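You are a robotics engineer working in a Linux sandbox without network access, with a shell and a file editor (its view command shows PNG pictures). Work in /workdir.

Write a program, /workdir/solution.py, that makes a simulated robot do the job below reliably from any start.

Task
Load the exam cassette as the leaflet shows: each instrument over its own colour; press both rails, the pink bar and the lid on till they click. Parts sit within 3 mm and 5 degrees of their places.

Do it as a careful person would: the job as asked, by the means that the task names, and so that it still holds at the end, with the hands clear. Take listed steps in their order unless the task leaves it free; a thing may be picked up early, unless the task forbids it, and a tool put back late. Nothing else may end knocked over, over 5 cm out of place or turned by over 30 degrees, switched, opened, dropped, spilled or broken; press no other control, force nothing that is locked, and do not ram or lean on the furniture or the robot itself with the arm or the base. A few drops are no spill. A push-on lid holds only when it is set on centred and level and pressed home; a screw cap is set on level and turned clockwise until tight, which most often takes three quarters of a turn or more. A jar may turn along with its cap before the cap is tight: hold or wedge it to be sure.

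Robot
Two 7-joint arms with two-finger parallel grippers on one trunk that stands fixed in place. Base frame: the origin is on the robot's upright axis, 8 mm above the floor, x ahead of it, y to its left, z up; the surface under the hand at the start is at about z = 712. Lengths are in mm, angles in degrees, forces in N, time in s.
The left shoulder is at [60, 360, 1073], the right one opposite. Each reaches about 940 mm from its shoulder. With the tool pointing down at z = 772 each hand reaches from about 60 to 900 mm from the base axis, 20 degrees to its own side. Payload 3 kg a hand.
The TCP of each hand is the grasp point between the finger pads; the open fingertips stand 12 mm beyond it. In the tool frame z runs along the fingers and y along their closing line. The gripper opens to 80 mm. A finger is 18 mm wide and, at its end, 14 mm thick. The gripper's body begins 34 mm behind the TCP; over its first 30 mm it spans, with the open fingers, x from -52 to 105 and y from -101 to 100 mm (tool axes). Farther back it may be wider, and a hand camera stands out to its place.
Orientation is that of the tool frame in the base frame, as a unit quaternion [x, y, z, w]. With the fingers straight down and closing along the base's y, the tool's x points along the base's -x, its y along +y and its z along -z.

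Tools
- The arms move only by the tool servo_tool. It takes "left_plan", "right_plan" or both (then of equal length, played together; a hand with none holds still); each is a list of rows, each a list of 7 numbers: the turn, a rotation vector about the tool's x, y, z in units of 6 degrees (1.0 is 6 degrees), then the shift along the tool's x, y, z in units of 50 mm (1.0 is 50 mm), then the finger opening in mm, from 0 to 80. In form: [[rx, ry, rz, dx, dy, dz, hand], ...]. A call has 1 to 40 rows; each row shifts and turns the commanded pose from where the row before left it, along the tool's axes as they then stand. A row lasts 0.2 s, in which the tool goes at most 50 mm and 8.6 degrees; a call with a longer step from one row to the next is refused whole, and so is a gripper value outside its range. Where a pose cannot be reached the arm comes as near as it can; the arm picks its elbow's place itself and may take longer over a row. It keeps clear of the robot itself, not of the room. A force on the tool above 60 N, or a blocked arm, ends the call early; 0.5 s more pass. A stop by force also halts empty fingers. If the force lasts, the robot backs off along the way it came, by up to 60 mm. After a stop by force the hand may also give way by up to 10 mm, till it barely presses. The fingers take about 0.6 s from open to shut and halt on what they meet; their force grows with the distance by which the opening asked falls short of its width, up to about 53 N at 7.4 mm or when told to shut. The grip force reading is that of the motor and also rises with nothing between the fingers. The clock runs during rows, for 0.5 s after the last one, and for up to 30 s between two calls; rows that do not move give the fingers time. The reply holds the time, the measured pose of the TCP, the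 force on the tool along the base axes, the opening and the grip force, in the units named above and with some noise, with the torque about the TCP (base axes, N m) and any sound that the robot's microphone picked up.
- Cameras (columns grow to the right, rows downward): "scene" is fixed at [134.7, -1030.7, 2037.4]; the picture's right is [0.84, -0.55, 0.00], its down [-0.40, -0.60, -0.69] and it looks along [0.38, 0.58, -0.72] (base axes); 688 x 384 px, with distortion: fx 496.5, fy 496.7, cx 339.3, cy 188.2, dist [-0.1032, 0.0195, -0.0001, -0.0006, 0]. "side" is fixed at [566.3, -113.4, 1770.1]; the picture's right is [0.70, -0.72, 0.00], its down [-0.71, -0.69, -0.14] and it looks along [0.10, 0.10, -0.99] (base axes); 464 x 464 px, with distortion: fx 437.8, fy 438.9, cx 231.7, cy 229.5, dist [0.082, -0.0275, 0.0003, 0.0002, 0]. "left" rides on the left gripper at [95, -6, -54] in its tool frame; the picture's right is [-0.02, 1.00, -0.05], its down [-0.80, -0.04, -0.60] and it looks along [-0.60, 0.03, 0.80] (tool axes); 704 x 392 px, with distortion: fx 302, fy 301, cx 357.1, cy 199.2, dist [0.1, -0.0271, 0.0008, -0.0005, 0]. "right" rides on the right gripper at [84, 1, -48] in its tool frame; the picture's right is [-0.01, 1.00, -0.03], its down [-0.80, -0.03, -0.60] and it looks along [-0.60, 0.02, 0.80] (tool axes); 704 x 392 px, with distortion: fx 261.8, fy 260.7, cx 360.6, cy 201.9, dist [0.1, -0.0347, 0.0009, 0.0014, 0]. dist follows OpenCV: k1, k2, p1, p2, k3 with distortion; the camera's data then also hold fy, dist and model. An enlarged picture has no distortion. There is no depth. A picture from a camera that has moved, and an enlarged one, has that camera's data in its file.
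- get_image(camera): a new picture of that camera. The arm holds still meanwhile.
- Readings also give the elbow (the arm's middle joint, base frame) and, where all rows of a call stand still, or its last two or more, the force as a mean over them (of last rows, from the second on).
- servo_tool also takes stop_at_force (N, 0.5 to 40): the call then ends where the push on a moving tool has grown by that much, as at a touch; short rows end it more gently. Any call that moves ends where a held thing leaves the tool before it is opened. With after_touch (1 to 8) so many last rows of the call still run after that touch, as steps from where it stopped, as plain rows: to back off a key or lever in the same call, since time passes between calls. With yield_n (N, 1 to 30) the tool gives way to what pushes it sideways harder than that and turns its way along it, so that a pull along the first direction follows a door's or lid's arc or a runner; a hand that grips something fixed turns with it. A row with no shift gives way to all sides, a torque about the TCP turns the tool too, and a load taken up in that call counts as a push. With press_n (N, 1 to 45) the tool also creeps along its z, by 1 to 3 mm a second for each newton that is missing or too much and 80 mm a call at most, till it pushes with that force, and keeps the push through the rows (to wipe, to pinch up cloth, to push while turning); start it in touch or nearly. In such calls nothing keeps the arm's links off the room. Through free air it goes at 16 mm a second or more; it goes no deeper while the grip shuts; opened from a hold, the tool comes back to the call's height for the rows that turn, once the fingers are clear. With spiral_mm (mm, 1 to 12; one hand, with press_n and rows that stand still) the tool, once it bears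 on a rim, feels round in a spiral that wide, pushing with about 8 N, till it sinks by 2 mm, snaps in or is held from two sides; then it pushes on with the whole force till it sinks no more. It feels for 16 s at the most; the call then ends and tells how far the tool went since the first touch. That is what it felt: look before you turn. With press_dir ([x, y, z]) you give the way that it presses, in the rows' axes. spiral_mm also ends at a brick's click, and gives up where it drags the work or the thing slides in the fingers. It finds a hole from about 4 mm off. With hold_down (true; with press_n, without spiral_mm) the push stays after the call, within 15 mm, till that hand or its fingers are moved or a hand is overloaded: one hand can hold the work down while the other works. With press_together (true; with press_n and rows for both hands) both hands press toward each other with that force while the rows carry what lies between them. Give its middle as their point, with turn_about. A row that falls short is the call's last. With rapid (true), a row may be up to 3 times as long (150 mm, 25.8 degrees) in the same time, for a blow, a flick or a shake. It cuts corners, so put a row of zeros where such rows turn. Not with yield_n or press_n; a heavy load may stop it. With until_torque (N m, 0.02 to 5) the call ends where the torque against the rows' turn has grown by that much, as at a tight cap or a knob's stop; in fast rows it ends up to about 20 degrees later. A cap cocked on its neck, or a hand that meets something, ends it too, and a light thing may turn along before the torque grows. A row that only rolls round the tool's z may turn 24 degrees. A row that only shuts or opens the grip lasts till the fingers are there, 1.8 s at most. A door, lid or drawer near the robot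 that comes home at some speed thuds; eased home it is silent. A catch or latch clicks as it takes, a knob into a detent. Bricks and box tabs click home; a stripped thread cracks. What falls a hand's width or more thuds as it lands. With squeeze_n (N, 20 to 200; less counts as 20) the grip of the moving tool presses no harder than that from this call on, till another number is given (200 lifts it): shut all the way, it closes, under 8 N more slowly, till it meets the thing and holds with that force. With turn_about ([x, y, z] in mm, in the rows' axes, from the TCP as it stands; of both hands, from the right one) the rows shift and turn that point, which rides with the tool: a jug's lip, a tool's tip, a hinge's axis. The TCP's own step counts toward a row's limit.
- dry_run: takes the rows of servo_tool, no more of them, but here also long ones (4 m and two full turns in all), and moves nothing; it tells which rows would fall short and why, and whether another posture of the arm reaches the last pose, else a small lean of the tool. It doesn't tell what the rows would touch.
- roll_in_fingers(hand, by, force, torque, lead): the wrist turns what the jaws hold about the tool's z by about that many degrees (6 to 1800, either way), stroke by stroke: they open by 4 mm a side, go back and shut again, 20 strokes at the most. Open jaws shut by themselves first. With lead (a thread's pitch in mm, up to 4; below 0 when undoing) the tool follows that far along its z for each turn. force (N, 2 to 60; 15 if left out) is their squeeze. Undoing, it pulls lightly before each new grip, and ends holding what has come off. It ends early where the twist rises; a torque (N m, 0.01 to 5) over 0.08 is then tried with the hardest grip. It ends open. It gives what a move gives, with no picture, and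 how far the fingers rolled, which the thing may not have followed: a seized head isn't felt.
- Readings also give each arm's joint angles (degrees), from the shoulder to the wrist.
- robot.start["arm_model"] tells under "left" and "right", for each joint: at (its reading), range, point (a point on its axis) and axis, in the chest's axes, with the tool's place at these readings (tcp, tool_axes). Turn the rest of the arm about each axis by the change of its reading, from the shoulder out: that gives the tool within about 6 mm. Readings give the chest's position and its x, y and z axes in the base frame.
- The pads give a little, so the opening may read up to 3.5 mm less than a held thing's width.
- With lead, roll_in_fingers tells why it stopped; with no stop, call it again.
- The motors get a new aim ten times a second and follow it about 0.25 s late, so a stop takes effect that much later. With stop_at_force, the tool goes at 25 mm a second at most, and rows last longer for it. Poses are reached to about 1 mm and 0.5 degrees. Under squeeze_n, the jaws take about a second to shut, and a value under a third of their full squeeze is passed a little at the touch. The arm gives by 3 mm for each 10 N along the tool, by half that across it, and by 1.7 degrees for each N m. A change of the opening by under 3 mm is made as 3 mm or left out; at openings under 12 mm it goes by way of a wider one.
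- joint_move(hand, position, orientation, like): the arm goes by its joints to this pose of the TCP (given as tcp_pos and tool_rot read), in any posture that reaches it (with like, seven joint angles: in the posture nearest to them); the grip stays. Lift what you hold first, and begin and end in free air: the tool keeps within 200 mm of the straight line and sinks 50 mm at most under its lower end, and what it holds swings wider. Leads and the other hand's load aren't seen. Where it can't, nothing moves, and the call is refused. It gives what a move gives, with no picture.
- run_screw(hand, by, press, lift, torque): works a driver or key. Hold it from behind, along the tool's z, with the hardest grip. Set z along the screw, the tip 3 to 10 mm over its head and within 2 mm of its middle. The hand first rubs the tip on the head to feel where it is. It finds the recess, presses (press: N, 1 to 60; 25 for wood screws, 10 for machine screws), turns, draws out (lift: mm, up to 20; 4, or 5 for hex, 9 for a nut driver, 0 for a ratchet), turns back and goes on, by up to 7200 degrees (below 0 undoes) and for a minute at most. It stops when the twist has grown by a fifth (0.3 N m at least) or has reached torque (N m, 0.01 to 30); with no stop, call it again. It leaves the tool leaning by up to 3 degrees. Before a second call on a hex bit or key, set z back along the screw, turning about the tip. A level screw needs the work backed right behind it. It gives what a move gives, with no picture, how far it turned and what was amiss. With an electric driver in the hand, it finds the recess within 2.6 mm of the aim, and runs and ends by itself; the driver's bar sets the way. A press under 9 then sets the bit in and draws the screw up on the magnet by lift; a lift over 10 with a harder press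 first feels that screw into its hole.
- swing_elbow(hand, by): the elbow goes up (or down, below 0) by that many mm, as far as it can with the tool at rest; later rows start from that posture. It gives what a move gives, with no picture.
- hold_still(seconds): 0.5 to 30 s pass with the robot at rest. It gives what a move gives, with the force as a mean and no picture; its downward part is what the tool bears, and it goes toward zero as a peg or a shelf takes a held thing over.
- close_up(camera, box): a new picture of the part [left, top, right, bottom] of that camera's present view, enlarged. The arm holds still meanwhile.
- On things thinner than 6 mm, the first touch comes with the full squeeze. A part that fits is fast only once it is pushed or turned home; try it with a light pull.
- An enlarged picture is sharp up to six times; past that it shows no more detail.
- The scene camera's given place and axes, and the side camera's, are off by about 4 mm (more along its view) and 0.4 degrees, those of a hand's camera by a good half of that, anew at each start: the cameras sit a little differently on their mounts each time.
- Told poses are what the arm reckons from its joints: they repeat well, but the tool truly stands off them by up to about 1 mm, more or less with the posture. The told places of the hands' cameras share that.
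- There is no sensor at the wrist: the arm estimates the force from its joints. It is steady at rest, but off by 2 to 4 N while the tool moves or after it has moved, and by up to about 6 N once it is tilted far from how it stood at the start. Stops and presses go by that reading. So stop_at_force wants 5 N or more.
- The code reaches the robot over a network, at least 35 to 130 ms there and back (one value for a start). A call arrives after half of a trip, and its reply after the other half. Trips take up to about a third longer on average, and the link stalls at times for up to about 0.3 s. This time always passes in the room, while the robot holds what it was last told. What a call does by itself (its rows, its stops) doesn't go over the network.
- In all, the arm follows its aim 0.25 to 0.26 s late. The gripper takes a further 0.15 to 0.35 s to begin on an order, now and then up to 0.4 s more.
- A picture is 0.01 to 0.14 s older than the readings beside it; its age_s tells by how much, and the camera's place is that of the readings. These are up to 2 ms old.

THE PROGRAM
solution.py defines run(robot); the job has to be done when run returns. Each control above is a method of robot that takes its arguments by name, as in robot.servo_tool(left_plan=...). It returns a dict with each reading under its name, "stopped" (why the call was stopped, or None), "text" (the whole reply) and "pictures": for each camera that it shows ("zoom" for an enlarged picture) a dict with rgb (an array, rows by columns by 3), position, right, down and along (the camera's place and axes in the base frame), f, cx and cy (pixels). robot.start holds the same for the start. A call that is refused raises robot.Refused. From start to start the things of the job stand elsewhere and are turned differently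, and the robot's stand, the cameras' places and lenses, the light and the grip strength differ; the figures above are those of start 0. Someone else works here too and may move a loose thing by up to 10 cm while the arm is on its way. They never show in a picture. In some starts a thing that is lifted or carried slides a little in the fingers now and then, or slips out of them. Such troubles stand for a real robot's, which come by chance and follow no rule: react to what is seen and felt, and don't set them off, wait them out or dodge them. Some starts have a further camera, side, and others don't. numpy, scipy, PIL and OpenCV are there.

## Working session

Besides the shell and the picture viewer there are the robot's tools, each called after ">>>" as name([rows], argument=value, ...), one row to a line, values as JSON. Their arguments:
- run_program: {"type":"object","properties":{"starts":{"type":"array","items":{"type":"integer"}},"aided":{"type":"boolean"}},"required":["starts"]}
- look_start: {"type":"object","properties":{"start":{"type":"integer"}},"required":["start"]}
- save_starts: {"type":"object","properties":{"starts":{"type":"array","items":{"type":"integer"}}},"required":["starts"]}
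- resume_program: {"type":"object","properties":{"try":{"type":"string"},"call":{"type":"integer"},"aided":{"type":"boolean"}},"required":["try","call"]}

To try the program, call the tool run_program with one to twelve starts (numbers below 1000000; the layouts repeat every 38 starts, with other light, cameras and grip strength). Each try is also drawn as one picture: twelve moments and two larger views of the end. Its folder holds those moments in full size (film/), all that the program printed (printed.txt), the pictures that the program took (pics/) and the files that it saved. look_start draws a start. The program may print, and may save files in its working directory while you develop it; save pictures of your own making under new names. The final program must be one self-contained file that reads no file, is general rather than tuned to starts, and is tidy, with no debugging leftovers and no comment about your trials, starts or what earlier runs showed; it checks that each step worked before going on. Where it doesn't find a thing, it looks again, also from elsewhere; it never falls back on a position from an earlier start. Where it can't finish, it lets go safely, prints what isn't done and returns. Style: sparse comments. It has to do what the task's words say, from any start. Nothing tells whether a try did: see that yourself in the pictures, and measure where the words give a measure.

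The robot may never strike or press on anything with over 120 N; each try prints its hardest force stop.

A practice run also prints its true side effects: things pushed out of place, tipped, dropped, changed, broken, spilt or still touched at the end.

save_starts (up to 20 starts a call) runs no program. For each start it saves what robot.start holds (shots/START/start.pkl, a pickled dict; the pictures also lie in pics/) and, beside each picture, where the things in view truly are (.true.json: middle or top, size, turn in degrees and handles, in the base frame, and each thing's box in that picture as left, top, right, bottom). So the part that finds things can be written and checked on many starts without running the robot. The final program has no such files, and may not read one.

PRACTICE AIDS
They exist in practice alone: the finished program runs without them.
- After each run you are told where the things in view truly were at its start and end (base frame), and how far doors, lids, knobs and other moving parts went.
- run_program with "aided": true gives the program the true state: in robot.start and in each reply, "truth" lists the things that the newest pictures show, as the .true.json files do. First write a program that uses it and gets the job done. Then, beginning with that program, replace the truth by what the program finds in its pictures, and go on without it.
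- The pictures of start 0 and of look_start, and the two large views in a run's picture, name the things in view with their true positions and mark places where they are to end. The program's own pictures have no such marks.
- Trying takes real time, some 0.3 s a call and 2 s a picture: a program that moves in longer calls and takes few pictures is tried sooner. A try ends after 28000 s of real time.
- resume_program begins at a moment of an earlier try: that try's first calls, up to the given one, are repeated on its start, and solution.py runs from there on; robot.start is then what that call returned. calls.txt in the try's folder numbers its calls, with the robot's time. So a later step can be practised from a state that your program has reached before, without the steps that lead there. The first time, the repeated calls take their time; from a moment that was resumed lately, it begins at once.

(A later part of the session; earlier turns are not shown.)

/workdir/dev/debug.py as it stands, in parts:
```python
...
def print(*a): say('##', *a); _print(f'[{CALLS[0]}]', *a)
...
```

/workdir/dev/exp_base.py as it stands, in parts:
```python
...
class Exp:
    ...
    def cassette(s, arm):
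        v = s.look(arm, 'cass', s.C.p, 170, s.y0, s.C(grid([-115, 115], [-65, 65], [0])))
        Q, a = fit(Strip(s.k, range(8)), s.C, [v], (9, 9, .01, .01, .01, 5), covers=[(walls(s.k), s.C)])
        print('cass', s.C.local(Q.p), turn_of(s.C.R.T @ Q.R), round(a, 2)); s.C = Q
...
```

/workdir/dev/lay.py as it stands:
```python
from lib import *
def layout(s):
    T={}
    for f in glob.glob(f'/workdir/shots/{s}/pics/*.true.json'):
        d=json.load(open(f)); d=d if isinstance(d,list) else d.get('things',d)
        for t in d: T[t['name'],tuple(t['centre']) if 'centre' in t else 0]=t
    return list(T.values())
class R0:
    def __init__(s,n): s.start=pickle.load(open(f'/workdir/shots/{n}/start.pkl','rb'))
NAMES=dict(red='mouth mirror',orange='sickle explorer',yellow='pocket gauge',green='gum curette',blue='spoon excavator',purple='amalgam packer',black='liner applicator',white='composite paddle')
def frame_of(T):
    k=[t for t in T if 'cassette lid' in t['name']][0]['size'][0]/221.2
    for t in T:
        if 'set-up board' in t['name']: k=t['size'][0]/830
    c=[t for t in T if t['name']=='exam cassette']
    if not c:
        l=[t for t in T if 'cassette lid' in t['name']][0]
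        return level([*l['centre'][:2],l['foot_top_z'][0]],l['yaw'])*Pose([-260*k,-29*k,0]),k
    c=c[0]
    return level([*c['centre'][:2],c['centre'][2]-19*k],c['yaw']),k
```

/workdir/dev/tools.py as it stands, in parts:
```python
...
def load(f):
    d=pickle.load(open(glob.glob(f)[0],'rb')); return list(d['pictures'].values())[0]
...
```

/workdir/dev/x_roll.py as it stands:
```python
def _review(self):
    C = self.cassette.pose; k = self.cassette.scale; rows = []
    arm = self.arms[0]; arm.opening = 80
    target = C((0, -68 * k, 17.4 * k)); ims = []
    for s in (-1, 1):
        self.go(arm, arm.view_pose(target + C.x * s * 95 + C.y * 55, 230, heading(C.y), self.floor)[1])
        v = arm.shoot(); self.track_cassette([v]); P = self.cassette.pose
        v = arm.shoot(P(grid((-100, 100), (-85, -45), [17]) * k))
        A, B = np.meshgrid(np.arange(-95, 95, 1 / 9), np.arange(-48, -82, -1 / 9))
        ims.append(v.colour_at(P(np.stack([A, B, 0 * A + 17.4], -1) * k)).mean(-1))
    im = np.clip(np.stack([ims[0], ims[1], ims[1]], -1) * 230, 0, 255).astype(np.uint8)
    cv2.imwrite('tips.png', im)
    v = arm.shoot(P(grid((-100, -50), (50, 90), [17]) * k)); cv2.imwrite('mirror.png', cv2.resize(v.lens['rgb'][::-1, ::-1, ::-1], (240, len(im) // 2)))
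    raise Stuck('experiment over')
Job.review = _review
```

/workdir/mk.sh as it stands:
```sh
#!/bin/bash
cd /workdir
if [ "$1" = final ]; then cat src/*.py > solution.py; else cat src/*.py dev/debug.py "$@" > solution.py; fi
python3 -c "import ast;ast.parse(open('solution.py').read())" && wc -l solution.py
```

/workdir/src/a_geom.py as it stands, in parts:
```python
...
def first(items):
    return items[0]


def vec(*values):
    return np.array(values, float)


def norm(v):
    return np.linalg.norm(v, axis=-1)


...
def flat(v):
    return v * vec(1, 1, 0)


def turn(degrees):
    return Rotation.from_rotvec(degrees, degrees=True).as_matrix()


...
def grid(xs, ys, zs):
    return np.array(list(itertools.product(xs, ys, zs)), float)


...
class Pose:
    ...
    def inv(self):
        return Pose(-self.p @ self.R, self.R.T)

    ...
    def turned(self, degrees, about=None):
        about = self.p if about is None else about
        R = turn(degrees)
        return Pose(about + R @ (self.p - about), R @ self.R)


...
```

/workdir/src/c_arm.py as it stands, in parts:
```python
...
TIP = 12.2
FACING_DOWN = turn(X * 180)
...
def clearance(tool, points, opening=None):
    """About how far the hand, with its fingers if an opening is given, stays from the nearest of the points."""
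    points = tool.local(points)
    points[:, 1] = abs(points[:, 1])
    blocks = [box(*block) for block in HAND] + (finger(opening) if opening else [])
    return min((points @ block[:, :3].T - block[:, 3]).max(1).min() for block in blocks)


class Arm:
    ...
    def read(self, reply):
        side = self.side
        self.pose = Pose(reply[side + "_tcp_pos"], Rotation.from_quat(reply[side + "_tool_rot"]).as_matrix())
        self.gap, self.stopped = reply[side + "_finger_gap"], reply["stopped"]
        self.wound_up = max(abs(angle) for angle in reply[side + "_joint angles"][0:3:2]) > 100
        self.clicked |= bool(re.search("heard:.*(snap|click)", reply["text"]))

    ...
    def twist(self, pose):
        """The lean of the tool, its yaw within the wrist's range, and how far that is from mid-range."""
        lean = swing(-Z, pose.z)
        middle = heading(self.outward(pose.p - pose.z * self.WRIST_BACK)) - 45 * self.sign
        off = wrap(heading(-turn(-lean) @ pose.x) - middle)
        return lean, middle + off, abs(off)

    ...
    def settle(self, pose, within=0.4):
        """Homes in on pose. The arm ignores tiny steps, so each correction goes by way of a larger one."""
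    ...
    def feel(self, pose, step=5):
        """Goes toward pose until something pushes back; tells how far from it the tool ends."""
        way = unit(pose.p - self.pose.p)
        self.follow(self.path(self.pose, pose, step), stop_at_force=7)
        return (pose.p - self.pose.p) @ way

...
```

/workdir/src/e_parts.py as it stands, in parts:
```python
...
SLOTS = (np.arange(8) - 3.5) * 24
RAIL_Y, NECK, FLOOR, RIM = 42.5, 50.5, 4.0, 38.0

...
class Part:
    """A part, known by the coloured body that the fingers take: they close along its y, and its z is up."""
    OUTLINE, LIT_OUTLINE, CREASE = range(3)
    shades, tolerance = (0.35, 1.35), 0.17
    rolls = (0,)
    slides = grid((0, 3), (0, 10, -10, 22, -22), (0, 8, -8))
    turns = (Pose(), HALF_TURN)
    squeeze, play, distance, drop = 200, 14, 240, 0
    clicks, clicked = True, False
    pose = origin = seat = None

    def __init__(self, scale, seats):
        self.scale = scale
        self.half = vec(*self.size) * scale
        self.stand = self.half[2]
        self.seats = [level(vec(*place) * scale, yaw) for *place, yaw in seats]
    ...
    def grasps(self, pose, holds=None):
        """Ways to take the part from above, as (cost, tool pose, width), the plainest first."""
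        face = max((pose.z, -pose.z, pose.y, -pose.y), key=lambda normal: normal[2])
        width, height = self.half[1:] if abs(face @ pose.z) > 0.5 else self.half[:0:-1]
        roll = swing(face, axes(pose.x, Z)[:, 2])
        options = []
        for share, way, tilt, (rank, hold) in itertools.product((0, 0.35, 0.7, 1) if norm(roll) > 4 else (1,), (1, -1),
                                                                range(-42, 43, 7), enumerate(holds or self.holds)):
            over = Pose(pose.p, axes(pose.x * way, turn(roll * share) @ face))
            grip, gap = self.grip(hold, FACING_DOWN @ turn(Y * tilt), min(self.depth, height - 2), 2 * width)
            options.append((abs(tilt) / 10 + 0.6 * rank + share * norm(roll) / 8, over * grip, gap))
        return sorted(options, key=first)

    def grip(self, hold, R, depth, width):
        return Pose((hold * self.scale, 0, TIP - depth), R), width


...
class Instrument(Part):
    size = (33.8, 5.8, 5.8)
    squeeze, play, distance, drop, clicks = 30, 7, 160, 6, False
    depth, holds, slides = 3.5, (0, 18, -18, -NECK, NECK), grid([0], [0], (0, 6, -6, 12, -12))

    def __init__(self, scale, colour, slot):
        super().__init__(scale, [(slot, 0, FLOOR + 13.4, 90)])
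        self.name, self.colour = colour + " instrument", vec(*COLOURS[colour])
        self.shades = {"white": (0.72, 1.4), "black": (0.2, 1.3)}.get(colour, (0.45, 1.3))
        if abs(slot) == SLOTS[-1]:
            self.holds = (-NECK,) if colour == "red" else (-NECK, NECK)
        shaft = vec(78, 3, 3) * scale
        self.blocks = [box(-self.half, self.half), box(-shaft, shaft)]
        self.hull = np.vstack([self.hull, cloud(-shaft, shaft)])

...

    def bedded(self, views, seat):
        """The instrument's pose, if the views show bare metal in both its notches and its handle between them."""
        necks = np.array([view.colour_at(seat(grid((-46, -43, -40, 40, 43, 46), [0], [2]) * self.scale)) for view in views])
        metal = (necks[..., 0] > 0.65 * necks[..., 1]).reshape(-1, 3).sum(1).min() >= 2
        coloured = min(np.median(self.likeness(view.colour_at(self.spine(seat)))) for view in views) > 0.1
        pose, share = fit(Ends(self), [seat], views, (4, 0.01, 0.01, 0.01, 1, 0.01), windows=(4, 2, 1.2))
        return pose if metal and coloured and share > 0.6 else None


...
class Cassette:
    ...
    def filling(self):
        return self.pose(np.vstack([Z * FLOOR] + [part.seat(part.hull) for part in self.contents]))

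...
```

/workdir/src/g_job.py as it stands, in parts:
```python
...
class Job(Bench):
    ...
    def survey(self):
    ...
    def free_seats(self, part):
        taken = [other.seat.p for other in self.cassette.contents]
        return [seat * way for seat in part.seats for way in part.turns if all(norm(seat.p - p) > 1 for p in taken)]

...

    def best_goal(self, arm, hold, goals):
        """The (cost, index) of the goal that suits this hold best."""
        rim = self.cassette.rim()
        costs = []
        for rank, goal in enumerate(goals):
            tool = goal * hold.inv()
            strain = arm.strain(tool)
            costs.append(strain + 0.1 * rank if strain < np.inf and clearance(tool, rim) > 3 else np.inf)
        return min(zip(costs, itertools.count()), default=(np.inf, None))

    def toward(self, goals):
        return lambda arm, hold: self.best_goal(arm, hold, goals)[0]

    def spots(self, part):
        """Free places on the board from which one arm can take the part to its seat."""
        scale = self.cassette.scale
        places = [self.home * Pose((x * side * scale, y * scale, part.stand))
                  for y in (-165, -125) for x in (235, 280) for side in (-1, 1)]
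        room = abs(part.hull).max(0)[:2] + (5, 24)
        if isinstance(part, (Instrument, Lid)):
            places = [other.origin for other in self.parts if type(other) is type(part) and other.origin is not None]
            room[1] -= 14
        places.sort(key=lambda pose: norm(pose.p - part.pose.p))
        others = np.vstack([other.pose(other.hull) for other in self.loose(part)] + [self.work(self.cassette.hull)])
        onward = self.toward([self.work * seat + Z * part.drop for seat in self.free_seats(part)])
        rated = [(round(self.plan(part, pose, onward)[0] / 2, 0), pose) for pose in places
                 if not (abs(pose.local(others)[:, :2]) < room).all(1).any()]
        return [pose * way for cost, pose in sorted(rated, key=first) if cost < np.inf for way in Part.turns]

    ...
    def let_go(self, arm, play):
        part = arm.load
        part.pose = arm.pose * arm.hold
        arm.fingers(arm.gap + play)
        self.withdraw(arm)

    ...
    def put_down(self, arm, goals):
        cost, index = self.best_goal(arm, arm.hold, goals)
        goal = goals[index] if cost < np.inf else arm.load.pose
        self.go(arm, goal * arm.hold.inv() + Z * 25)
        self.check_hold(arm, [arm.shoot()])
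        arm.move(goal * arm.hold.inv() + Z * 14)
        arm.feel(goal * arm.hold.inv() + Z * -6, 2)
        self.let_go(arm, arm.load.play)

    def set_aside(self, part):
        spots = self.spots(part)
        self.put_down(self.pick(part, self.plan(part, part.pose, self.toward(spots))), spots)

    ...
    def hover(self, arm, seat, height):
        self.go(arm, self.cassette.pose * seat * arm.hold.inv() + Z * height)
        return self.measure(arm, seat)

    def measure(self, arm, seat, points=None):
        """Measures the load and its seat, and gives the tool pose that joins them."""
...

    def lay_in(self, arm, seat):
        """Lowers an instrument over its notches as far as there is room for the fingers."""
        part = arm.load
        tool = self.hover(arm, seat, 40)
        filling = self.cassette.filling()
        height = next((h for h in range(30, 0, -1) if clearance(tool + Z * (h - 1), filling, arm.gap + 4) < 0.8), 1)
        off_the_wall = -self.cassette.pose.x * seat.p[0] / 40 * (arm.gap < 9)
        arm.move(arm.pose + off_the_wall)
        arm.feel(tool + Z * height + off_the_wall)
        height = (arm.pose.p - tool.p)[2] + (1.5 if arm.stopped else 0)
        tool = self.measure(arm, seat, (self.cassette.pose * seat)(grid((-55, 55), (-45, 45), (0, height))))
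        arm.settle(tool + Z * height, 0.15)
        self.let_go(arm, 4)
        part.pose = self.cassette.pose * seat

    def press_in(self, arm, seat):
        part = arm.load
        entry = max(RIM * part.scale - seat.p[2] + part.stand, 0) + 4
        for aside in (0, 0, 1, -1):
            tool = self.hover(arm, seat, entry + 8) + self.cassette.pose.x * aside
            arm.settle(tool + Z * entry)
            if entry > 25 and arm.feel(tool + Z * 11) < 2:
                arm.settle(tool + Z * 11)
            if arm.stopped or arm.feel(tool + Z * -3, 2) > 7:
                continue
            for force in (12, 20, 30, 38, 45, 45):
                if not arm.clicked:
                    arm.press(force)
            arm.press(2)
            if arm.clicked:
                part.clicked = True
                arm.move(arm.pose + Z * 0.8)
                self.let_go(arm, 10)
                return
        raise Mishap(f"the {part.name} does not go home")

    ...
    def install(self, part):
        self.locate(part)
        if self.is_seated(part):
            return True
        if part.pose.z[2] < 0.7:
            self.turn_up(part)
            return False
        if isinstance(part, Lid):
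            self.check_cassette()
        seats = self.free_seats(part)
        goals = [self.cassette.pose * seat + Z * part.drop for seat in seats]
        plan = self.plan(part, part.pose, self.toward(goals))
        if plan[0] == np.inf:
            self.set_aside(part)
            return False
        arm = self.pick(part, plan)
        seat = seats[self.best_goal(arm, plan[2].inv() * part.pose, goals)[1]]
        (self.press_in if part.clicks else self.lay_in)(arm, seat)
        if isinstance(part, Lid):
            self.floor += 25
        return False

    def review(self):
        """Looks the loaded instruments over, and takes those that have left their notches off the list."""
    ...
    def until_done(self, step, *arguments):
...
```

View /workdir/out/a.png

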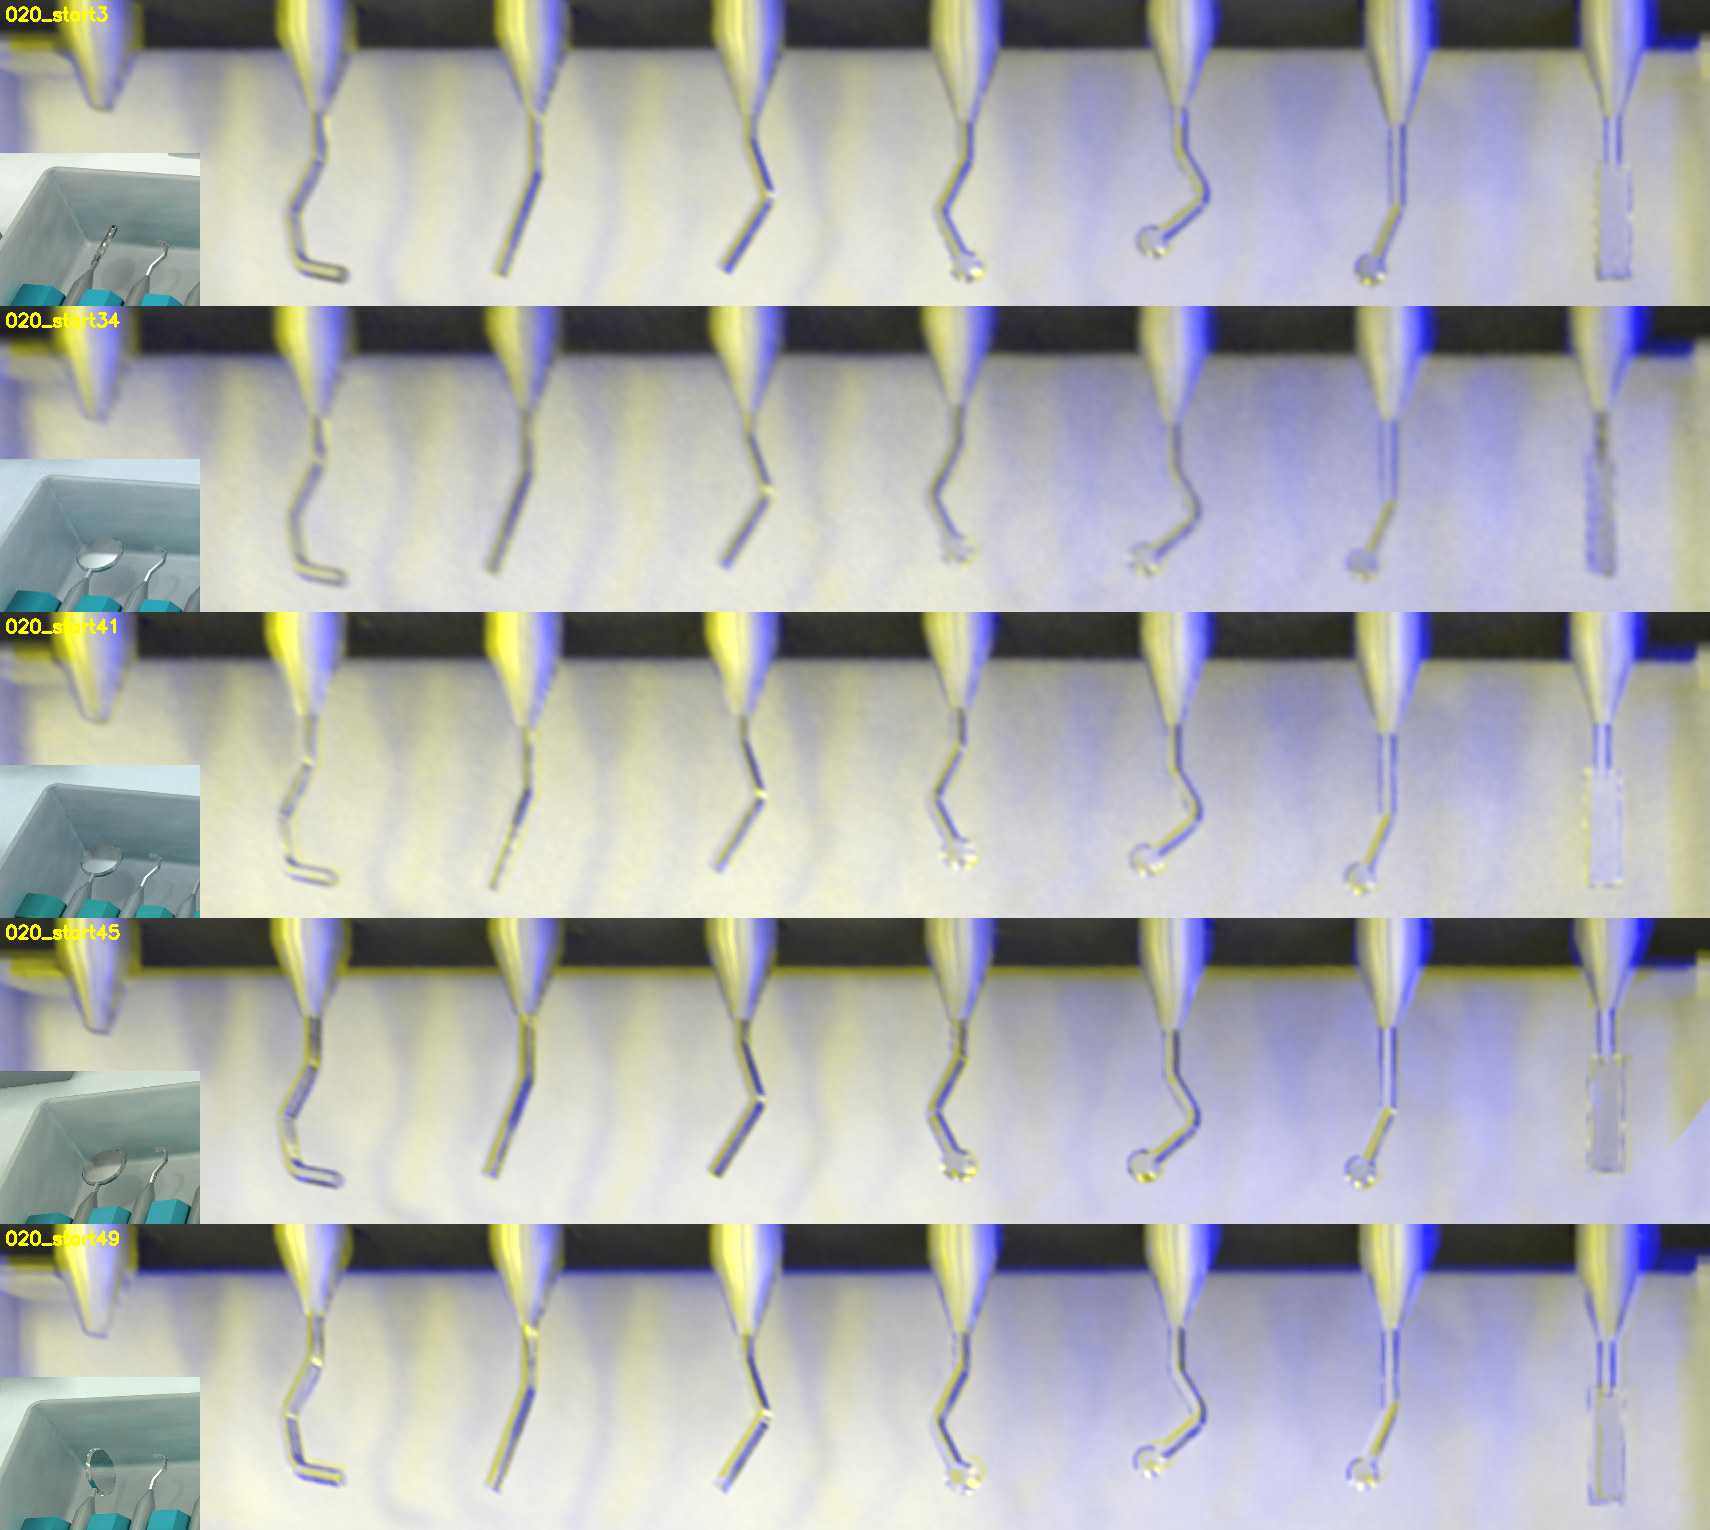

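```bash
cd /workdir; ls shots | head -50 | tr '\n' ' '; python3 - <<'E'
import json,glob
for s in (0,11):
    f=sorted(glob.glob(f'shots/{s}/pics/*.true.json')+glob.glob(f'shots/{s}/*.true.json'))
    print(f)
    d=json.load(open([x for x in f if 'scene' in x][0]))
    for t in (d if isinstance(d,list) else d['things']): print({k:v for k,v in t.items() if k!='box'})
E
cat dev/plan.py; cat dev/tips.py; cat dev/rep.py
```

```text
0 1 10 11 12 13 14 15 16 17 18 19 2 20 21 22 23 24 25 26 27 28 29 3 30 31 32 33 34 35 36 37 4 5 6 7 8 9 ['shots/0/pics/000_left.true.json', 'shots/0/pics/000_right.true.json', 'shots/0/pics/000_scene.true.json', 'shots/0/pics/000_side.true.json']
{'name': 'mouth mirror', 'centre': [774.0, 184.0, 733.0], 'size': [17.0, 11.0, 139.0], 'yaw': -76.0, 'tilt': 90, 'foot_top_z': [727.0, 738.0]}
{'name': 'sickle explorer', 'centre': [741.0, 274.0, 733.0], 'size': [11.0, 11.0, 150.0], 'yaw': 104.0, 'tilt': 90, 'foot_top_z': [727.0, 738.0]}
{'name': 'pocket gauge', 'centre': [780.0, 120.0, 733.0], 'size': [11.0, 11.0, 150.0], 'yaw': -76.0, 'tilt': 90, 'foot_top_z': [727.0, 738.0]}
{'name': 'gum curette', 'centre': [733.0, 305.0, 733.0], 'size': [11.0, 11.0, 150.0], 'yaw': 104.0, 'tilt': 90, 'foot_top_z': [727.0, 738.0]}
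{'name': 'spoon excavator', 'centre': [748.0, 243.0, 733.0], 'size': [11.0, 11.0, 150.0], 'yaw': -76.0, 'tilt': 90, 'foot_top_z': [727.0, 738.0]}
{'name': 'amalgam packer', 'centre': [772.0, 151.0, 733.0], 'size': [11.0, 11.0, 150.0], 'yaw': -76.0, 'tilt': 90, 'foot_top_z': [727.0, 738.0]}
{'name': 'liner applicator', 'centre': [725.0, 335.0, 733.0], 'size': [11.0, 11.0, 150.0], 'yaw': 104.0, 'tilt': 90, 'foot_top_z': [727.0, 738.0]}
{'name': 'composite paddle', 'centre': [756.0, 212.0, 733.0], 'size': [11.0, 11.0, 150.0], 'yaw': -76.0, 'tilt': 90, 'foot_top_z': [727.0, 738.0]}
{'name': 'notched rail', 'centre': [730.0, -314.0, 726.0], 'size': [199.0, 12.0, 18.0], 'yaw': 110.0, 'tilt': 90, 'foot_top_z': [720.0, 731.0]}
{'name': 'notched rail', 'centre': [792.0, -301.0, 729.0], 'size': [199.0, 12.0, 18.0], 'yaw': -76.0, 'tilt': 0, 'foot_top_z': [720.0, 738.0]}
{'name': 'hold-down bar', 'centre': [688.0, -95.0, 725.0], 'size': [199.0, 13.0, 11.0], 'yaw': 104.0, 'tilt': 0, 'foot_top_z': [720.0, 730.0]}
{'name': 'slotted cassette lid', 'centre': [924.0, -267.0, 733.0], 'size': [213.0, 186.0, 27.0], 'yaw': -76.0, 'tilt': 0, 'foot_top_z': [720.0, 747.0]}
{'name': 'exam cassette', 'centre': [831.0, -22.0, 738.0], 'size': [206.0, 179.0, 37.0], 'yaw': -76.0, 'tilt': 0, 'foot_top_z': [720.0, 756.0]}
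{'name': 'cassette set-up board', 'centre': [808.0, -28.0, 725.0], 'size': [799.0, 318.0, 26.0], 'yaw': -76.0, 'tilt': 0, 'foot_top_z': [712.0, 738.0]}
['shots/11/pics/000_left.true.json', 'shots/11/pics/000_right.true.json', 'shots/11/pics/000_scene.true.json', 'shots/11/pics/000_side.true.json']
{'name': 'mouth mirror', 'centre': [777.0, 207.0, 741.0], 'size': [17.0, 11.0, 135.0], 'yaw': -92.0, 'tilt': 90, 'foot_top_z': [735.0, 746.0]}
{'name': 'sickle explorer', 'centre': [770.0, 300.0, 741.0], 'size': [11.0, 11.0, 146.0], 'yaw': -92.0, 'tilt': 90, 'foot_top_z': [735.0, 746.0]}
{'name': 'pocket gauge', 'centre': [764.0, 145.0, 741.0], 'size': [11.0, 11.0, 146.0], 'yaw': -92.0, 'tilt': 90, 'foot_top_z': [735.0, 746.0]}
{'name': 'gum curette', 'centre': [771.0, 331.0, 741.0], 'size': [11.0, 11.0, 146.0], 'yaw': -92.0, 'tilt': 90, 'foot_top_z': [735.0, 746.0]}
{'name': 'spoon excavator', 'centre': [769.0, 269.0, 741.0], 'size': [11.0, 11.0, 146.0], 'yaw': -92.0, 'tilt': 90, 'foot_top_z': [735.0, 746.0]}
{'name': 'amalgam packer', 'centre': [765.0, 176.0, 741.0], 'size': [11.0, 11.0, 146.0], 'yaw': -92.0, 'tilt': 90, 'foot_top_z': [735.0, 746.0]}
{'name': 'liner applicator', 'centre': [772.0, 361.0, 741.0], 'size': [11.0, 11.0, 146.0], 'yaw': -92.0, 'tilt': 90, 'foot_top_z': [735.0, 746.0]}
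{'name': 'composite paddle', 'centre': [767.0, 238.0, 741.0], 'size': [11.0, 11.0, 146.0], 'yaw': -92.0, 'tilt': 90, 'foot_top_z': [735.0, 746.0]}
{'name': 'notched rail', 'centre': [615.0, -249.0, 737.0], 'size': [193.0, 11.0, 18.0], 'yaw': 88.0, 'tilt': 0, 'foot_top_z': [728.0, 746.0]}
{'name': 'notched rail', 'centre': [660.0, -250.0, 737.0], 'size': [193.0, 11.0, 18.0], 'yaw': -92.0, 'tilt': 0, 'foot_top_z': [728.0, 746.0]}
{'name': 'hold-down bar', 'centre': [551.0, 34.0, 726.0], 'size': [193.0, 13.0, 10.0], 'yaw': -91.0, 'tilt': 0, 'foot_top_z': [721.0, 731.0]}
{'name': 'slotted cassette lid', 'centre': [793.0, -255.0, 741.0], 'size': [207.0, 181.0, 26.0], 'yaw': -92.0, 'tilt': 0, 'foot_top_z': [728.0, 754.0]}
{'name': 'exam cassette', 'centre': [773.0, -1.0, 746.0], 'size': [200.0, 174.0, 36.0], 'yaw': -92.0, 'tilt': 0, 'foot_top_z': [728.0, 764.0]}
{'name': 'cassette set-up board', 'centre': [750.0, -1.0, 733.0], 'size': [777.0, 309.0, 25.0], 'yaw': -92.0, 'tilt': 0, 'foot_top_z': [721.0, 746.0]}
# offline plan of every layout from the truth
from lay import *
def job(s):
    T=layout(s); home,k=frame_of(T); j=Job(R0(s))
    j.adopt(Cassette(home,k,np.arange(8))); j.work=home*Pose(-Y*j.PULL*k); j.cassette.pose=j.work
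    ins=[Instrument(k,c,SLOTS[i]) for i,c in enumerate(COLOURS)]; ins[0].turns=(Pose(),)
    j.parts=[Rail(k),Rail(k),*ins,Bar(k),Lid(k)]
    free=list(range(8))
    for p,c in zip(ins,COLOURS):
        t=[t for t in T if NAMES[c] in t['name']]
        if t: x=home.local(vec(*t[0]['centre']))[0]; p.pose=p.origin=home*level((x,-15*k,13.4*k),90)
    for p in ins:
        if p.pose is None: p.pose=p.origin=home*level((-386*k,-15*k,13.4*k),90)
    j.parts[-1].pose=j.parts[-1].origin=home*level(vec(269,29,19)*k,90)
    j.parts[-2].pose=home*level(vec(-235,-125,5.5)*k,0)
    for r,seat in zip(j.parts[:2],j.parts[0].seats): r.seat=seat; r.pose=j.work*seat; j.cassette.contents.append(r)
    j.busy=j.arms[1]
    return j
if __name__=='__main__':
  for s in map(int,sys.argv[1:]) if sys.argv[1:] else range(38):
    j=job(s); out=[]
    for p in j.parts[2:]:
        goals=[j.cassette.pose*x+Z*p.drop for x in j.free_seats(p)]
        c,arm,tool,w=j.plan(p,p.pose,j.toward(goals))
        tag=p.name[:3]
        if not arm:
            sp=j.spots(p); c,arm,tool,w=j.plan(p,p.pose,j.toward(sp)); tag=tag.upper()
            if arm:
                p.pose=sp[j.best_goal(arm,tool.inv()*p.pose,sp)[1]]; c,arm,tool,w=j.plan(p,p.pose,j.toward(goals))
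        out.append(f'{tag} '+(f'{arm.side[0]}{norm(arm.twist(tool)[0]):2.0f}/{c:3.1f}' if arm else '-------'))
        p.seat=p.seats[0]; j.cassette.contents.append(p)
    print(f'{s:2}',j.home.p[:2].round(),round(heading(j.home.y)),' '.join(out))
import sys,glob,cv2,numpy as np
ims=[]
for d in sorted(glob.glob(f'/workdir/runs/{sys.argv[1]}_start*/tips.png')):
    a=cv2.imread(d); m=cv2.imread(d.replace('tips','mirror')); a[-len(m):,:200]=m[:,:200]; cv2.putText(a,d.split('/')[-2],(5,20),0,.6,(0,255,255),2); ims.append(a)
cv2.imwrite('/workdir/out/a.png',np.vstack(ims))
# rep.py run [start]: the unusual lines of the traces
import sys,glob,re
for d in sorted(glob.glob(f'/workdir/runs/{sys.argv[1]}_start{sys.argv[2] if len(sys.argv)>2 else "*"}')):
    print('==',d.split('/')[-1]); low={}; seat=[]; k=0
    for l in open(d+'/trace.txt'):
        l=l.rstrip(); show=False
        m=re.search(r'fit (\w+) (.*?) \[.*?\] (\d\.\d\d) x(\d+) \[(.*?)\] \[(.*?)\]',l)
        if m:
            who,name,sh=m[1],m[2],float(m[3]); dp=max(abs(float(x)) for x in m[5].split()); dr=max(abs(float(x)) for x in m[6].split())
            low.setdefault(who,[]).append(sh)
            show=(who=='check_hold' and (dp>1.8 or dr>1.8 or sh<.5)) or (who=='track_cassette' and (sh<.62 or dp>2.5)) or (who=='pick' and (sh<.65 or dp>2)) or (who=='inspect' and sh<.7) or (who=='bedded' and sh<.7)
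        elif 'text' in l: show='heard: snap' not in l and 'touch' not in l
        elif '##' in l: show='loaded and closed' not in l
        elif 'feel' in l: show='STOP' in l and 'press_in' not in l and 'put_down' not in l
        elif re.search('press (38|45)',l): show=True
        elif 'is_seated' in l and 'True' in l:
            v=[float(x) for x in re.findall(r'-?\d+\.\d*',l)]; seat.append(f'{sum(x*x for x in v[:3])**.5:.1f}')
        if show:
            k+=1
            if k<14: print('  ',re.sub(r'\s+',' ',l)[:190])
    print('   lowest',{w:min(v) for w,v in low.items()},'seat',' '.join(seat))
```

```bash
cd /workdir; python3 - <<'E'
import re
def sub(f,a,b):
    s=open(f).read(); assert s.count(a)==1,(f,a,s.count(a)); open(f,'w').write(s.replace(a,b))
P='src/e_parts.py'; J='src/g_job.py'
sub(P,"RAIL_Y, NECK, FLOOR, RIM = 42.5, 50.5, 4.0, 38.0","RAIL_Y, FLOOR, RIM = 42.5, 4.0, 38.0")
sub(P,"squeeze, play, distance, drop = 200, 14, 240, 0","squeeze, play, distance = 200, 14, 240")
sub(P,'''            grip, gap = self.grip(hold, FACING_DOWN @ turn(Y * tilt), min(self.depth, height - 2), 2 * width)
            options.append((abs(tilt) / 10 + 0.6 * rank + share * norm(roll) / 8, over * grip, gap))
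        return sorted(options, key=first)

    def grip(self, hold, R, depth, width):
        return Pose((hold * self.scale, 0, TIP - depth), R), width
''','''            grip = Pose((hold * self.scale, 0, TIP - min(self.depth, height - 2)), FACING_DOWN @ turn(Y * tilt))
            options.append((abs(tilt) / 10 + 0.6 * rank + share * norm(roll) / 8, over * grip, 2 * width))
        return sorted(options, key=first)

    def entries(self, seats):
        """The poses in which the hand may leave the part, the best first."""
        return seats
''')
sub(P,'''    squeeze, play, distance, drop, clicks = 30, 7, 160, 6, False
    depth, holds, slides = 3.5, (0, 18, -18, -NECK, NECK), grid''','''    squeeze, play, distance, clicks = 30, 7, 160, False
    depth, holds, slides = 3.5, (0, -19, 19), grid''')
sub(P,'''        if abs(slot) == SLOTS[-1]:
            self.holds = (-NECK,) if colour == "red" else (-NECK, NECK)
''','')
s=open(P).read(); i=s.index('    def grip(self, hold, R, depth, width):'); j=s.index('    def bedded')
open(P,'w').write(s[:i]+'''    def entries(self, seats):
        """The fingers have no room to lay it flat. With one neck in its notch it cannot roll as the other drops in."""
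        return [seat.turned(seat.y * pitch * end, seat(vec((RAIL_Y + 6) * end, 0, -3.6) * self.scale)) + Z * 0.8
                for pitch in range(3, 24, 2) for seat in seats for end in (1, -1)]

'''+s[j:])
sub(J,'''    def best_goal(self, arm, hold, goals):
        """The (cost, index) of the goal that suits this hold best."""
        rim = self.cassette.rim()
        costs = []
        for rank, goal in enumerate(goals):
            tool = goal * hold.inv()
            strain = arm.strain(tool)
            costs.append(strain + 0.1 * rank if strain < np.inf and clearance(tool, rim) > 3 else np.inf)
        return min(zip(costs, itertools.count()), default=(np.inf, None))

    def toward(self, goals):
        return lambda arm, hold: self.best_goal(arm, hold, goals)[0]
''','''    def best_goal(self, arm, part, hold, goals):
        """The (cost, index) of the goal that suits this hold best."""
        rim = self.cassette.rim()
        inside = np.vstack([rim, self.cassette.filling()])
        best = (np.inf, None)
        for rank, goal in enumerate(goals):
            tool = goal * hold.inv()
            cost = 0.1 * rank + arm.strain(tool) if 0.1 * rank < best[0] else np.inf
            if cost < best[0] and clearance(tool, rim) > 3 and (part.clicks or clearance(tool, inside, 2 * part.half[1] + 3) > 0.6):
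                best = (cost, rank)
        return best

    def toward(self, part, goals):
        return lambda arm, hold: self.best_goal(arm, part, hold, goals)[0]
''')
sub(J,"onward = self.toward([self.work * seat + Z * part.drop for seat in self.free_seats(part)])","onward = self.toward(part, [self.work * entry for entry in part.entries(self.free_seats(part))])")
sub(J,"cost, index = self.best_goal(arm, arm.hold, goals)","cost, index = self.best_goal(arm, arm.load, arm.hold, goals)")
sub(J,"self.toward(spots)","self.toward(part, spots)")
s=open(J).read(); i=s.index('    def lay_in(self'); j=s.index('    def press_in')
open(J,'w').write(s[:i]+'''    def lay_in(self, arm, entry):
        part = arm.load
        arm.feel(self.hover(arm, entry, 32) + Z * 7)
        tool = self.measure(arm, entry, (self.cassette.pose * part.seats[0])(grid((-55, 55), (-45, 45), (0, 25))))
        arm.settle(tool + Z * 7, 0.2)
        arm.feel(tool, 2)
        self.let_go(arm, 4)
        part.pose = self.cassette.pose * part.seats[0]

'''+s[j:])
sub(J,'''        seats = self.free_seats(part)
        goals = [self.cassette.pose * seat + Z * part.drop for seat in seats]
        plan = self.plan(part, part.pose, self.toward(goals))
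''','''        entries = part.entries(self.free_seats(part))
        goals = [self.cassette.pose * entry for entry in entries]
        plan = self.plan(part, part.pose, self.toward(part, goals))
''')
sub(J,'''        seat = seats[self.best_goal(arm, plan[2].inv() * part.pose, goals)[1]]
        (self.press_in if part.clicks else self.lay_in)(arm, seat)''','''        entry = entries[self.best_goal(arm, part, plan[2].inv() * part.pose, goals)[1]]
        (self.press_in if part.clicks else self.lay_in)(arm, entry)''')
D='dev/plan.py'
sub(D,"goals=[j.cassette.pose*x+Z*p.drop for x in j.free_seats(p)]","goals=[j.cassette.pose*x for x in p.entries(j.free_seats(p))]")
s=open(D).read().replace('j.toward(goals)','j.toward(p,goals)').replace('j.toward(sp)','j.toward(p,sp)').replace('j.best_goal(arm,tool','j.best_goal(arm,p,tool')
s=s.replace("        out.append(f'{tag} '+(f'{arm.side[0]}{norm(arm.twist(tool)[0]):2.0f}/{c:3.1f}'","        if arm: g=goals[j.best_goal(arm,p,tool.inv()*p.pose,goals)[1]]; pitch=np.degrees(np.arcsin(g.z@j.home.y))\n        out.append(f'{tag[:2]} '+(f'{arm.side[0]}{norm(arm.twist(tool)[0]):.0f}{pitch:+.0f}'")
open(D,'w').write(s)
E
cat > dev/ed.py <<'E'
P='/workdir/src/e_parts.py'; J='/workdir/src/g_job.py'; A='/workdir/src/c_arm.py'; F='/workdir/src/d_fit.py'; S='/workdir/src/f_find.py'; G='/workdir/src/a_geom.py'; C='/workdir/src/b_cam.py'; D='/workdir/dev/debug.py'
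def sub(f,a,b):
    s=open(f).read(); assert s.count(a)==1,(f,a,s.count(a)); open(f,'w').write(s.replace(a,b))
def between(f,a,b,new):
    s=open(f).read(); assert s.count(a)==1,(f,a,s.count(a)); i=s.index(a); j=s.index(b,i+1) if b else len(s); open(f,'w').write(s[:i]+new+s[j:])
E
./mk.sh dev/x_roll.py; export OMP_NUM_THREADS=1; head -12 dev/lib.py; time python3 dev/plan.py 0 3 7 11 20 29 34
```

```text
1496 solution.py
import glob, pickle, sys, json
exec(''.join(open(f).read() for f in sorted(glob.glob('/workdir/src/*.py'))))
from show import mont
def log(s, run='008'):
    return pickle.load(open(f'/workdir/runs/{run}_start{s}/log.pkl','rb'))
def views(L):
    fix={'left':np.zeros(6),'right':np.zeros(6)}
    V=[]
    for s in L['shots']:
        v=View(s['pic'],fix[s['side']],Pose(s['p'],s['R']),s['gap']); v.side=s['side']; v.tag=s['tag']; V.append(v)
    return V,fix
def truth(L,name): return [t for t in L['truth'] if name in t['name']]
 0 [831. -22.] 14 re l7-23 or l0-9 ye l0+9 gr l0-9 bl l0-9 pu l0-15 bl l0-17 wh l42+23 pi l0+0 li r42+0
 3 [ 808. -156.] -2 re l14+23 or l0-15 ye l14+9 gr l0-15 bl l7-15 pu l14-15 bl l21-15 WH r21-23 pi r0+0 li r0+0
 7 [802.  96.] 2 re l0-23 or l0-9 ye l0-9 gr l0-9 bl l0-9 pu l0-9 bl l0-9 wh l0-23 pi l0+0 li r14+0
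11 [773.  -1.] -2 re l14+23 or l0-11 ye l0-11 gr l0-11 bl l0-11 pu l0-11 bl l0-11 wh l14+23 pi l0+0 li r0+0
20 [ 783. -276.] -4 re r14+23 or r14-9 ye r0+13 gr r35-11 bl r7-9 pu r0+13 bl r21-11 wh r14-23 pi r0+0 li r0+0
29 [ 760. -276.] -6 re r0+23 or l0-15 ye r0-9 gr l14-15 bl r7-9 pu r0-9 bl r42-11 wh r0-23 pi r0+0 li r0+0
34 [843. -94.] 9 re l14+23 or l0-9 ye l14+9 gr l0-15 bl l7-15 pu l14-17 bl l28-15 WH r28-23 pi r0+0 li r35+0
real	0m20.087s
user	0m19.980s
sys	0m0.044s
```

```bash
cd /workdir/dev; python3 - <<'E'
from ed import *
sub(P,"3.5, (0, -19, 19)","3, (0, -24, 24)")
sub(P,"range(3, 24, 2)","range(4, 27, 2)")
E
cd ..; cat > dev/x_ends.py <<'E'


def _do(self):
    JOB[0] = self
    self.survey(); self.until_done(self.fetch_cassette)
    for i in (0, 1, 2, 3, 9): self.until_done(self.install, self.parts[i])
    self.review()
Job.do = _do
E
./mk.sh dev/x_roll.py dev/x_ends.py; export OMP_NUM_THREADS=1; time python3 dev/plan.py 0 3 7 11 20 29 34
```

```text
1504 solution.py
 0 [831. -22.] 14 re l0-22 or l0-8 ye l0+8 gr l0-8 bl l0-8 pu l0-14 bl l7-14 wh l14-24 pi l0+0 li r42+0
 3 [ 808. -156.] -2 re l14+22 or l0-8 ye l14+8 gr l0-14 bl l7-14 pu l14-14 bl l21-14 wh r42-22 pi r0+0 li r0+0
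 7 [802.  96.] 2 re l0-22 or l0-8 ye l0-8 gr l0-8 bl l0-8 pu l0-8 bl l0-8 wh l0-22 pi l0+0 li r14+0
11 [773.  -1.] -2 re l0-22 or l0-8 ye l0-8 gr l0-8 bl l0-8 pu l0-8 bl l0-8 wh l0-22 pi l0+0 li r0+0
20 [ 783. -276.] -4 re r0+22 or r14-8 ye r0-8 gr r35-10 bl r7-8 pu r0-8 bl r21-10 wh r0-22 pi r0+0 li r0+0
29 [ 760. -276.] -6 re r0+22 or l0-14 ye r0-8 gr r14-8 bl r7-8 pu r0-8 bl r42-10 wh r0-22 pi r0+0 li r0+0
34 [843. -94.] 9 re l14+22 or l0-8 ye l7+8 gr l0-14 bl l7-14 pu l21-14 bl l28-16 wh r42-22 pi r0+0 li r35+0
real	0m13.819s
user	0m13.759s
sys	0m0.028s
```

>>> run_program(starts=[49,45,9,4], aided=true)

```text
start 49: the program ran to its end; ended at 528 s after 303 calls; force stops 1, the hardest at 69 N; side effects: none; picture: runs/021_start49/film.png
truly, at the start (base frame, mm): mouth mirror middle [777.0, 207.0, 741.0], turned -92.0 degrees; sickle explorer middle [770.0, 300.0, 741.0], turned -92.0 degrees; pocket gauge middle [764.0, 146.0, 741.0], turned -92.0 degrees; gum curette middle [771.0, 331.0, 741.0], turned -92.0 degrees; spoon excavator middle [768.0, 269.0, 741.0], turned -92.0 degrees; amalgam packer middle [765.0, 176.0, 741.0], turned -92.0 degrees; liner applicator middle [772.0, 362.0, 741.0], turned -92.0 degrees; composite paddle middle [767.0, 238.0, 741.0], turned -92.0 degrees; notched rail middle [615.0, -249.0, 737.0], turned 88.0 degrees; notched rail middle [660.0, -250.0, 737.0], turned -92.0 degrees; hold-down bar middle [551.0, 34.0, 726.0], turned -91.0 degrees; slotted cassette lid middle [793.0, -255.0, 741.0], turned -92.0 degrees; exam cassette middle [773.0, -1.0, 746.0], turned -92.0 degrees; cassette set-up board middle [750.0, 0.0, 733.0], turned -92.0 degrees
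truly, at the end (base frame, mm): mouth mirror middle [663.0, 84.0, 744.0], turned -93.0 degrees; sickle explorer middle [654.0, 61.0, 744.0], turned -93.0 degrees; pocket gauge middle [766.0, 147.0, 741.0], turned -92.0 degrees; gum curette middle [773.0, 332.0, 741.0], turned -92.0 degrees; spoon excavator middle [771.0, 270.0, 741.0], turned -92.0 degrees; amalgam packer middle [767.0, 178.0, 741.0], turned -92.0 degrees; liner applicator middle [774.0, 363.0, 741.0], turned -92.0 degrees; composite paddle middle [646.0, -73.0, 744.0], turned -93.0 degrees; notched rail middle [691.0, 4.0, 741.0], turned 88.0 degrees; notched rail middle [612.0, 7.0, 741.0], turned -92.0 degrees; hold-down bar middle [628.0, 225.0, 733.0], turned -92.0 degrees; slotted cassette lid middle [794.0, -254.0, 741.0], turned -92.0 degrees
[184] Trying again: the rail does not go home.
[299] Stopped: experiment over. Not done: yellow instrument, green instrument, blue instrument, purple instrument, black instrument, pink bar, lid.

start 45: the program ran to its end; ended at 330 s after 200 calls; force stops 0; side effects: none; picture: runs/021_start45/film.png
truly, at the start (base frame, mm): mouth mirror middle [791.0, 315.0, 732.0], turned -88.0 degrees; sickle explorer middle [776.0, 444.0, 732.0], turned 92.0 degrees; pocket gauge middle [782.0, 250.0, 732.0], turned -88.0 degrees; gum curette middle [777.0, 412.0, 732.0], turned -88.0 degrees; spoon excavator middle [778.0, 379.0, 732.0], turned -88.0 degrees; amalgam packer middle [781.0, 282.0, 732.0], turned -88.0 degrees; liner applicator middle [775.0, 476.0, 732.0], turned -88.0 degrees; composite paddle middle [779.0, 347.0, 732.0], turned -88.0 degrees; notched rail middle [653.0, -174.0, 728.0], turned 92.0 degrees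; notched rail middle [700.0, -172.0, 728.0], turned -88.0 degrees; hold-down bar middle [658.0, 80.0, 724.0], turned 86.0 degrees; slotted cassette lid middle [840.0, -168.0, 733.0], turned -88.0 degrees; cassette set-up board middle [777.0, 96.0, 724.0], turned -88.0 degrees; exam cassette middle [802.0, 96.0, 738.0], turned -88.0 degrees
truly, at the end (base frame, mm): mouth mirror middle [680.0, 175.0, 736.0], turned -88.0 degrees; sickle explorer middle [672.0, 152.0, 736.0], turned 92.0 degrees; pocket gauge middle [782.0, 250.0, 732.0], turned -88.0 degrees; gum curette middle [777.0, 412.0, 732.0], turned -88.0 degrees; spoon excavator middle [778.0, 379.0, 732.0], turned -88.0 degrees; amalgam packer middle [781.0, 282.0, 732.0], turned -88.0 degrees; liner applicator middle [775.0, 476.0, 732.0], turned -88.0 degrees; composite paddle middle [675.0, 10.0, 736.0], turned -88.0 degrees; notched rail middle [716.0, 94.0, 732.0], turned 92.0 degrees; notched rail middle [632.0, 91.0, 732.0], turned -88.0 degrees; hold-down bar middle [632.0, 323.0, 724.0], turned 92.0 degrees; slotted cassette lid middle [840.0, -168.0, 733.0], turned -88.0 degrees
[196] Stopped: experiment over. Not done: yellow instrument, green instrument, blue instrument, purple instrument, black instrument, pink bar, lid.

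start 9: the program ran to its end; ended at 441 s after 250 calls; force stops 0; side effects: none; picture: runs/021_start9/film.png
truly, at the start (base frame, mm): mouth mirror middle [822.0, 137.0, 732.0], turned -102.0 degrees; sickle explorer middle [838.0, 264.0, 732.0], turned 78.0 degrees; pocket gauge middle [799.0, 77.0, 732.0], turned -102.0 degrees; gum curette middle [831.0, 233.0, 732.0], turned 78.0 degrees; spoon excavator middle [825.0, 202.0, 732.0], turned -102.0 degrees; amalgam packer middle [805.0, 108.0, 732.0], turned -102.0 degrees; liner applicator middle [844.0, 295.0, 732.0], turned 78.0 degrees; composite paddle middle [818.0, 170.0, 732.0], turned -102.0 degrees; notched rail middle [577.0, -299.0, 728.0], turned 76.0 degrees; notched rail middle [622.0, -308.0, 728.0], turned -102.0 degrees; hold-down bar middle [648.0, -35.0, 725.0], turned 75.0 degrees; slotted cassette lid middle [757.0, -337.0, 733.0], turned -102.0 degrees; exam cassette middle [782.0, -75.0, 738.0], turned -102.0 degrees; cassette set-up board middle [758.0, -70.0, 725.0], turned -102.0 degrees
truly, at the end (base frame, mm): mouth mirror middle [686.0, 29.0, 736.0], turned -102.0 degrees; sickle explorer middle [670.0, 9.0, 736.0], turned 78.0 degrees; pocket gauge middle [799.0, 77.0, 732.0], turned -102.0 degrees; gum curette middle [831.0, 233.0, 732.0], turned 78.0 degrees; spoon excavator middle [825.0, 202.0, 732.0], turned -102.0 degrees; amalgam packer middle [805.0, 108.0, 732.0], turned -102.0 degrees; liner applicator middle [844.0, 295.0, 732.0], turned 78.0 degrees; composite paddle middle [638.0, -127.0, 736.0], turned -102.0 degrees; notched rail middle [697.0, -56.0, 732.0], turned 78.0 degrees; notched rail middle [617.0, -39.0, 732.0],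 turned -102.0 degrees; hold-down bar middle [710.0, 174.0, 725.0], turned 78.0 degrees; slotted cassette lid middle [757.0, -336.0, 733.0], turned -102.0 degrees
[48] Trying again: the pink bar is no longer where it was.
[198] Trying again: the white instrument sits badly in the fingers.
[246] Stopped: experiment over. Not done: yellow instrument, green instrument, blue instrument, purple instrument, black instrument, pink bar, lid.

start 4: the program ran to its end; ended at 397 s after 241 calls; force stops 0; side effects: none; picture: runs/021_start4/film.png
truly, at the start (base frame, mm): mouth mirror middle [794.0, 116.0, 735.0], turned -98.0 degrees; sickle explorer middle [797.0, 209.0, 735.0], turned -98.0 degrees; pocket gauge middle [775.0, 56.0, 735.0], turned -98.0 degrees; gum curette middle [806.0, 270.0, 735.0], turned -98.0 degrees; spoon excavator middle [793.0, 179.0, 735.0], turned -98.0 degrees; amalgam packer middle [779.0, 87.0, 735.0], turned -98.0 degrees; liner applicator middle [802.0, 240.0, 735.0], turned 82.0 degrees; composite paddle middle [788.0, 148.0, 735.0], turned -98.0 degrees; notched rail middle [573.0, -306.0, 732.0], turned 86.0 degrees; notched rail middle [534.0, -297.0, 724.0], turned 83.0 degrees; hold-down bar middle [612.0, -54.0, 728.0], turned -98.0 degrees; slotted cassette lid middle [759.0, -345.0, 736.0], turned -98.0 degrees; cassette set-up board middle [744.0, -88.0, 728.0], turned -98.0 degrees; exam cassette middle [767.0, -91.0, 741.0], turned -98.0 degrees
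truly, at the end (base frame, mm): mouth mirror middle [671.0, 3.0, 739.0], turned -99.0 degrees; sickle explorer middle [655.0, -17.0, 739.0], turned -99.0 degrees; pocket gauge middle [775.0, 56.0, 735.0], turned -98.0 degrees; gum curette middle [806.0, 271.0, 735.0], turned -98.0 degrees; spoon excavator middle [793.0, 179.0, 735.0], turned -98.0 degrees; amalgam packer middle [779.0, 87.0, 735.0], turned -98.0 degrees; liner applicator middle [802.0, 240.0, 735.0], turned 82.0 degrees; composite paddle middle [632.0, -151.0, 739.0], turned -98.0 degrees; notched rail middle [607.0, -67.0, 736.0], turned 81.0 degrees; notched rail middle [686.0, -79.0, 736.0], turned 81.0 degrees; hold-down bar middle [618.0, -292.0, 728.0], turned -98.0 degrees; slotted cassette lid middle [759.0, -345.0, 736.0], turned -98.0 degrees
[46] Trying again: the pink bar is no longer where it was.
[193] Trying again: the white instrument sits badly in the fingers.
[237] Stopped: experiment over. Not done: yellow instrument, green instrument, blue instrument, purple instrument, black instrument, pink bar, lid.
```

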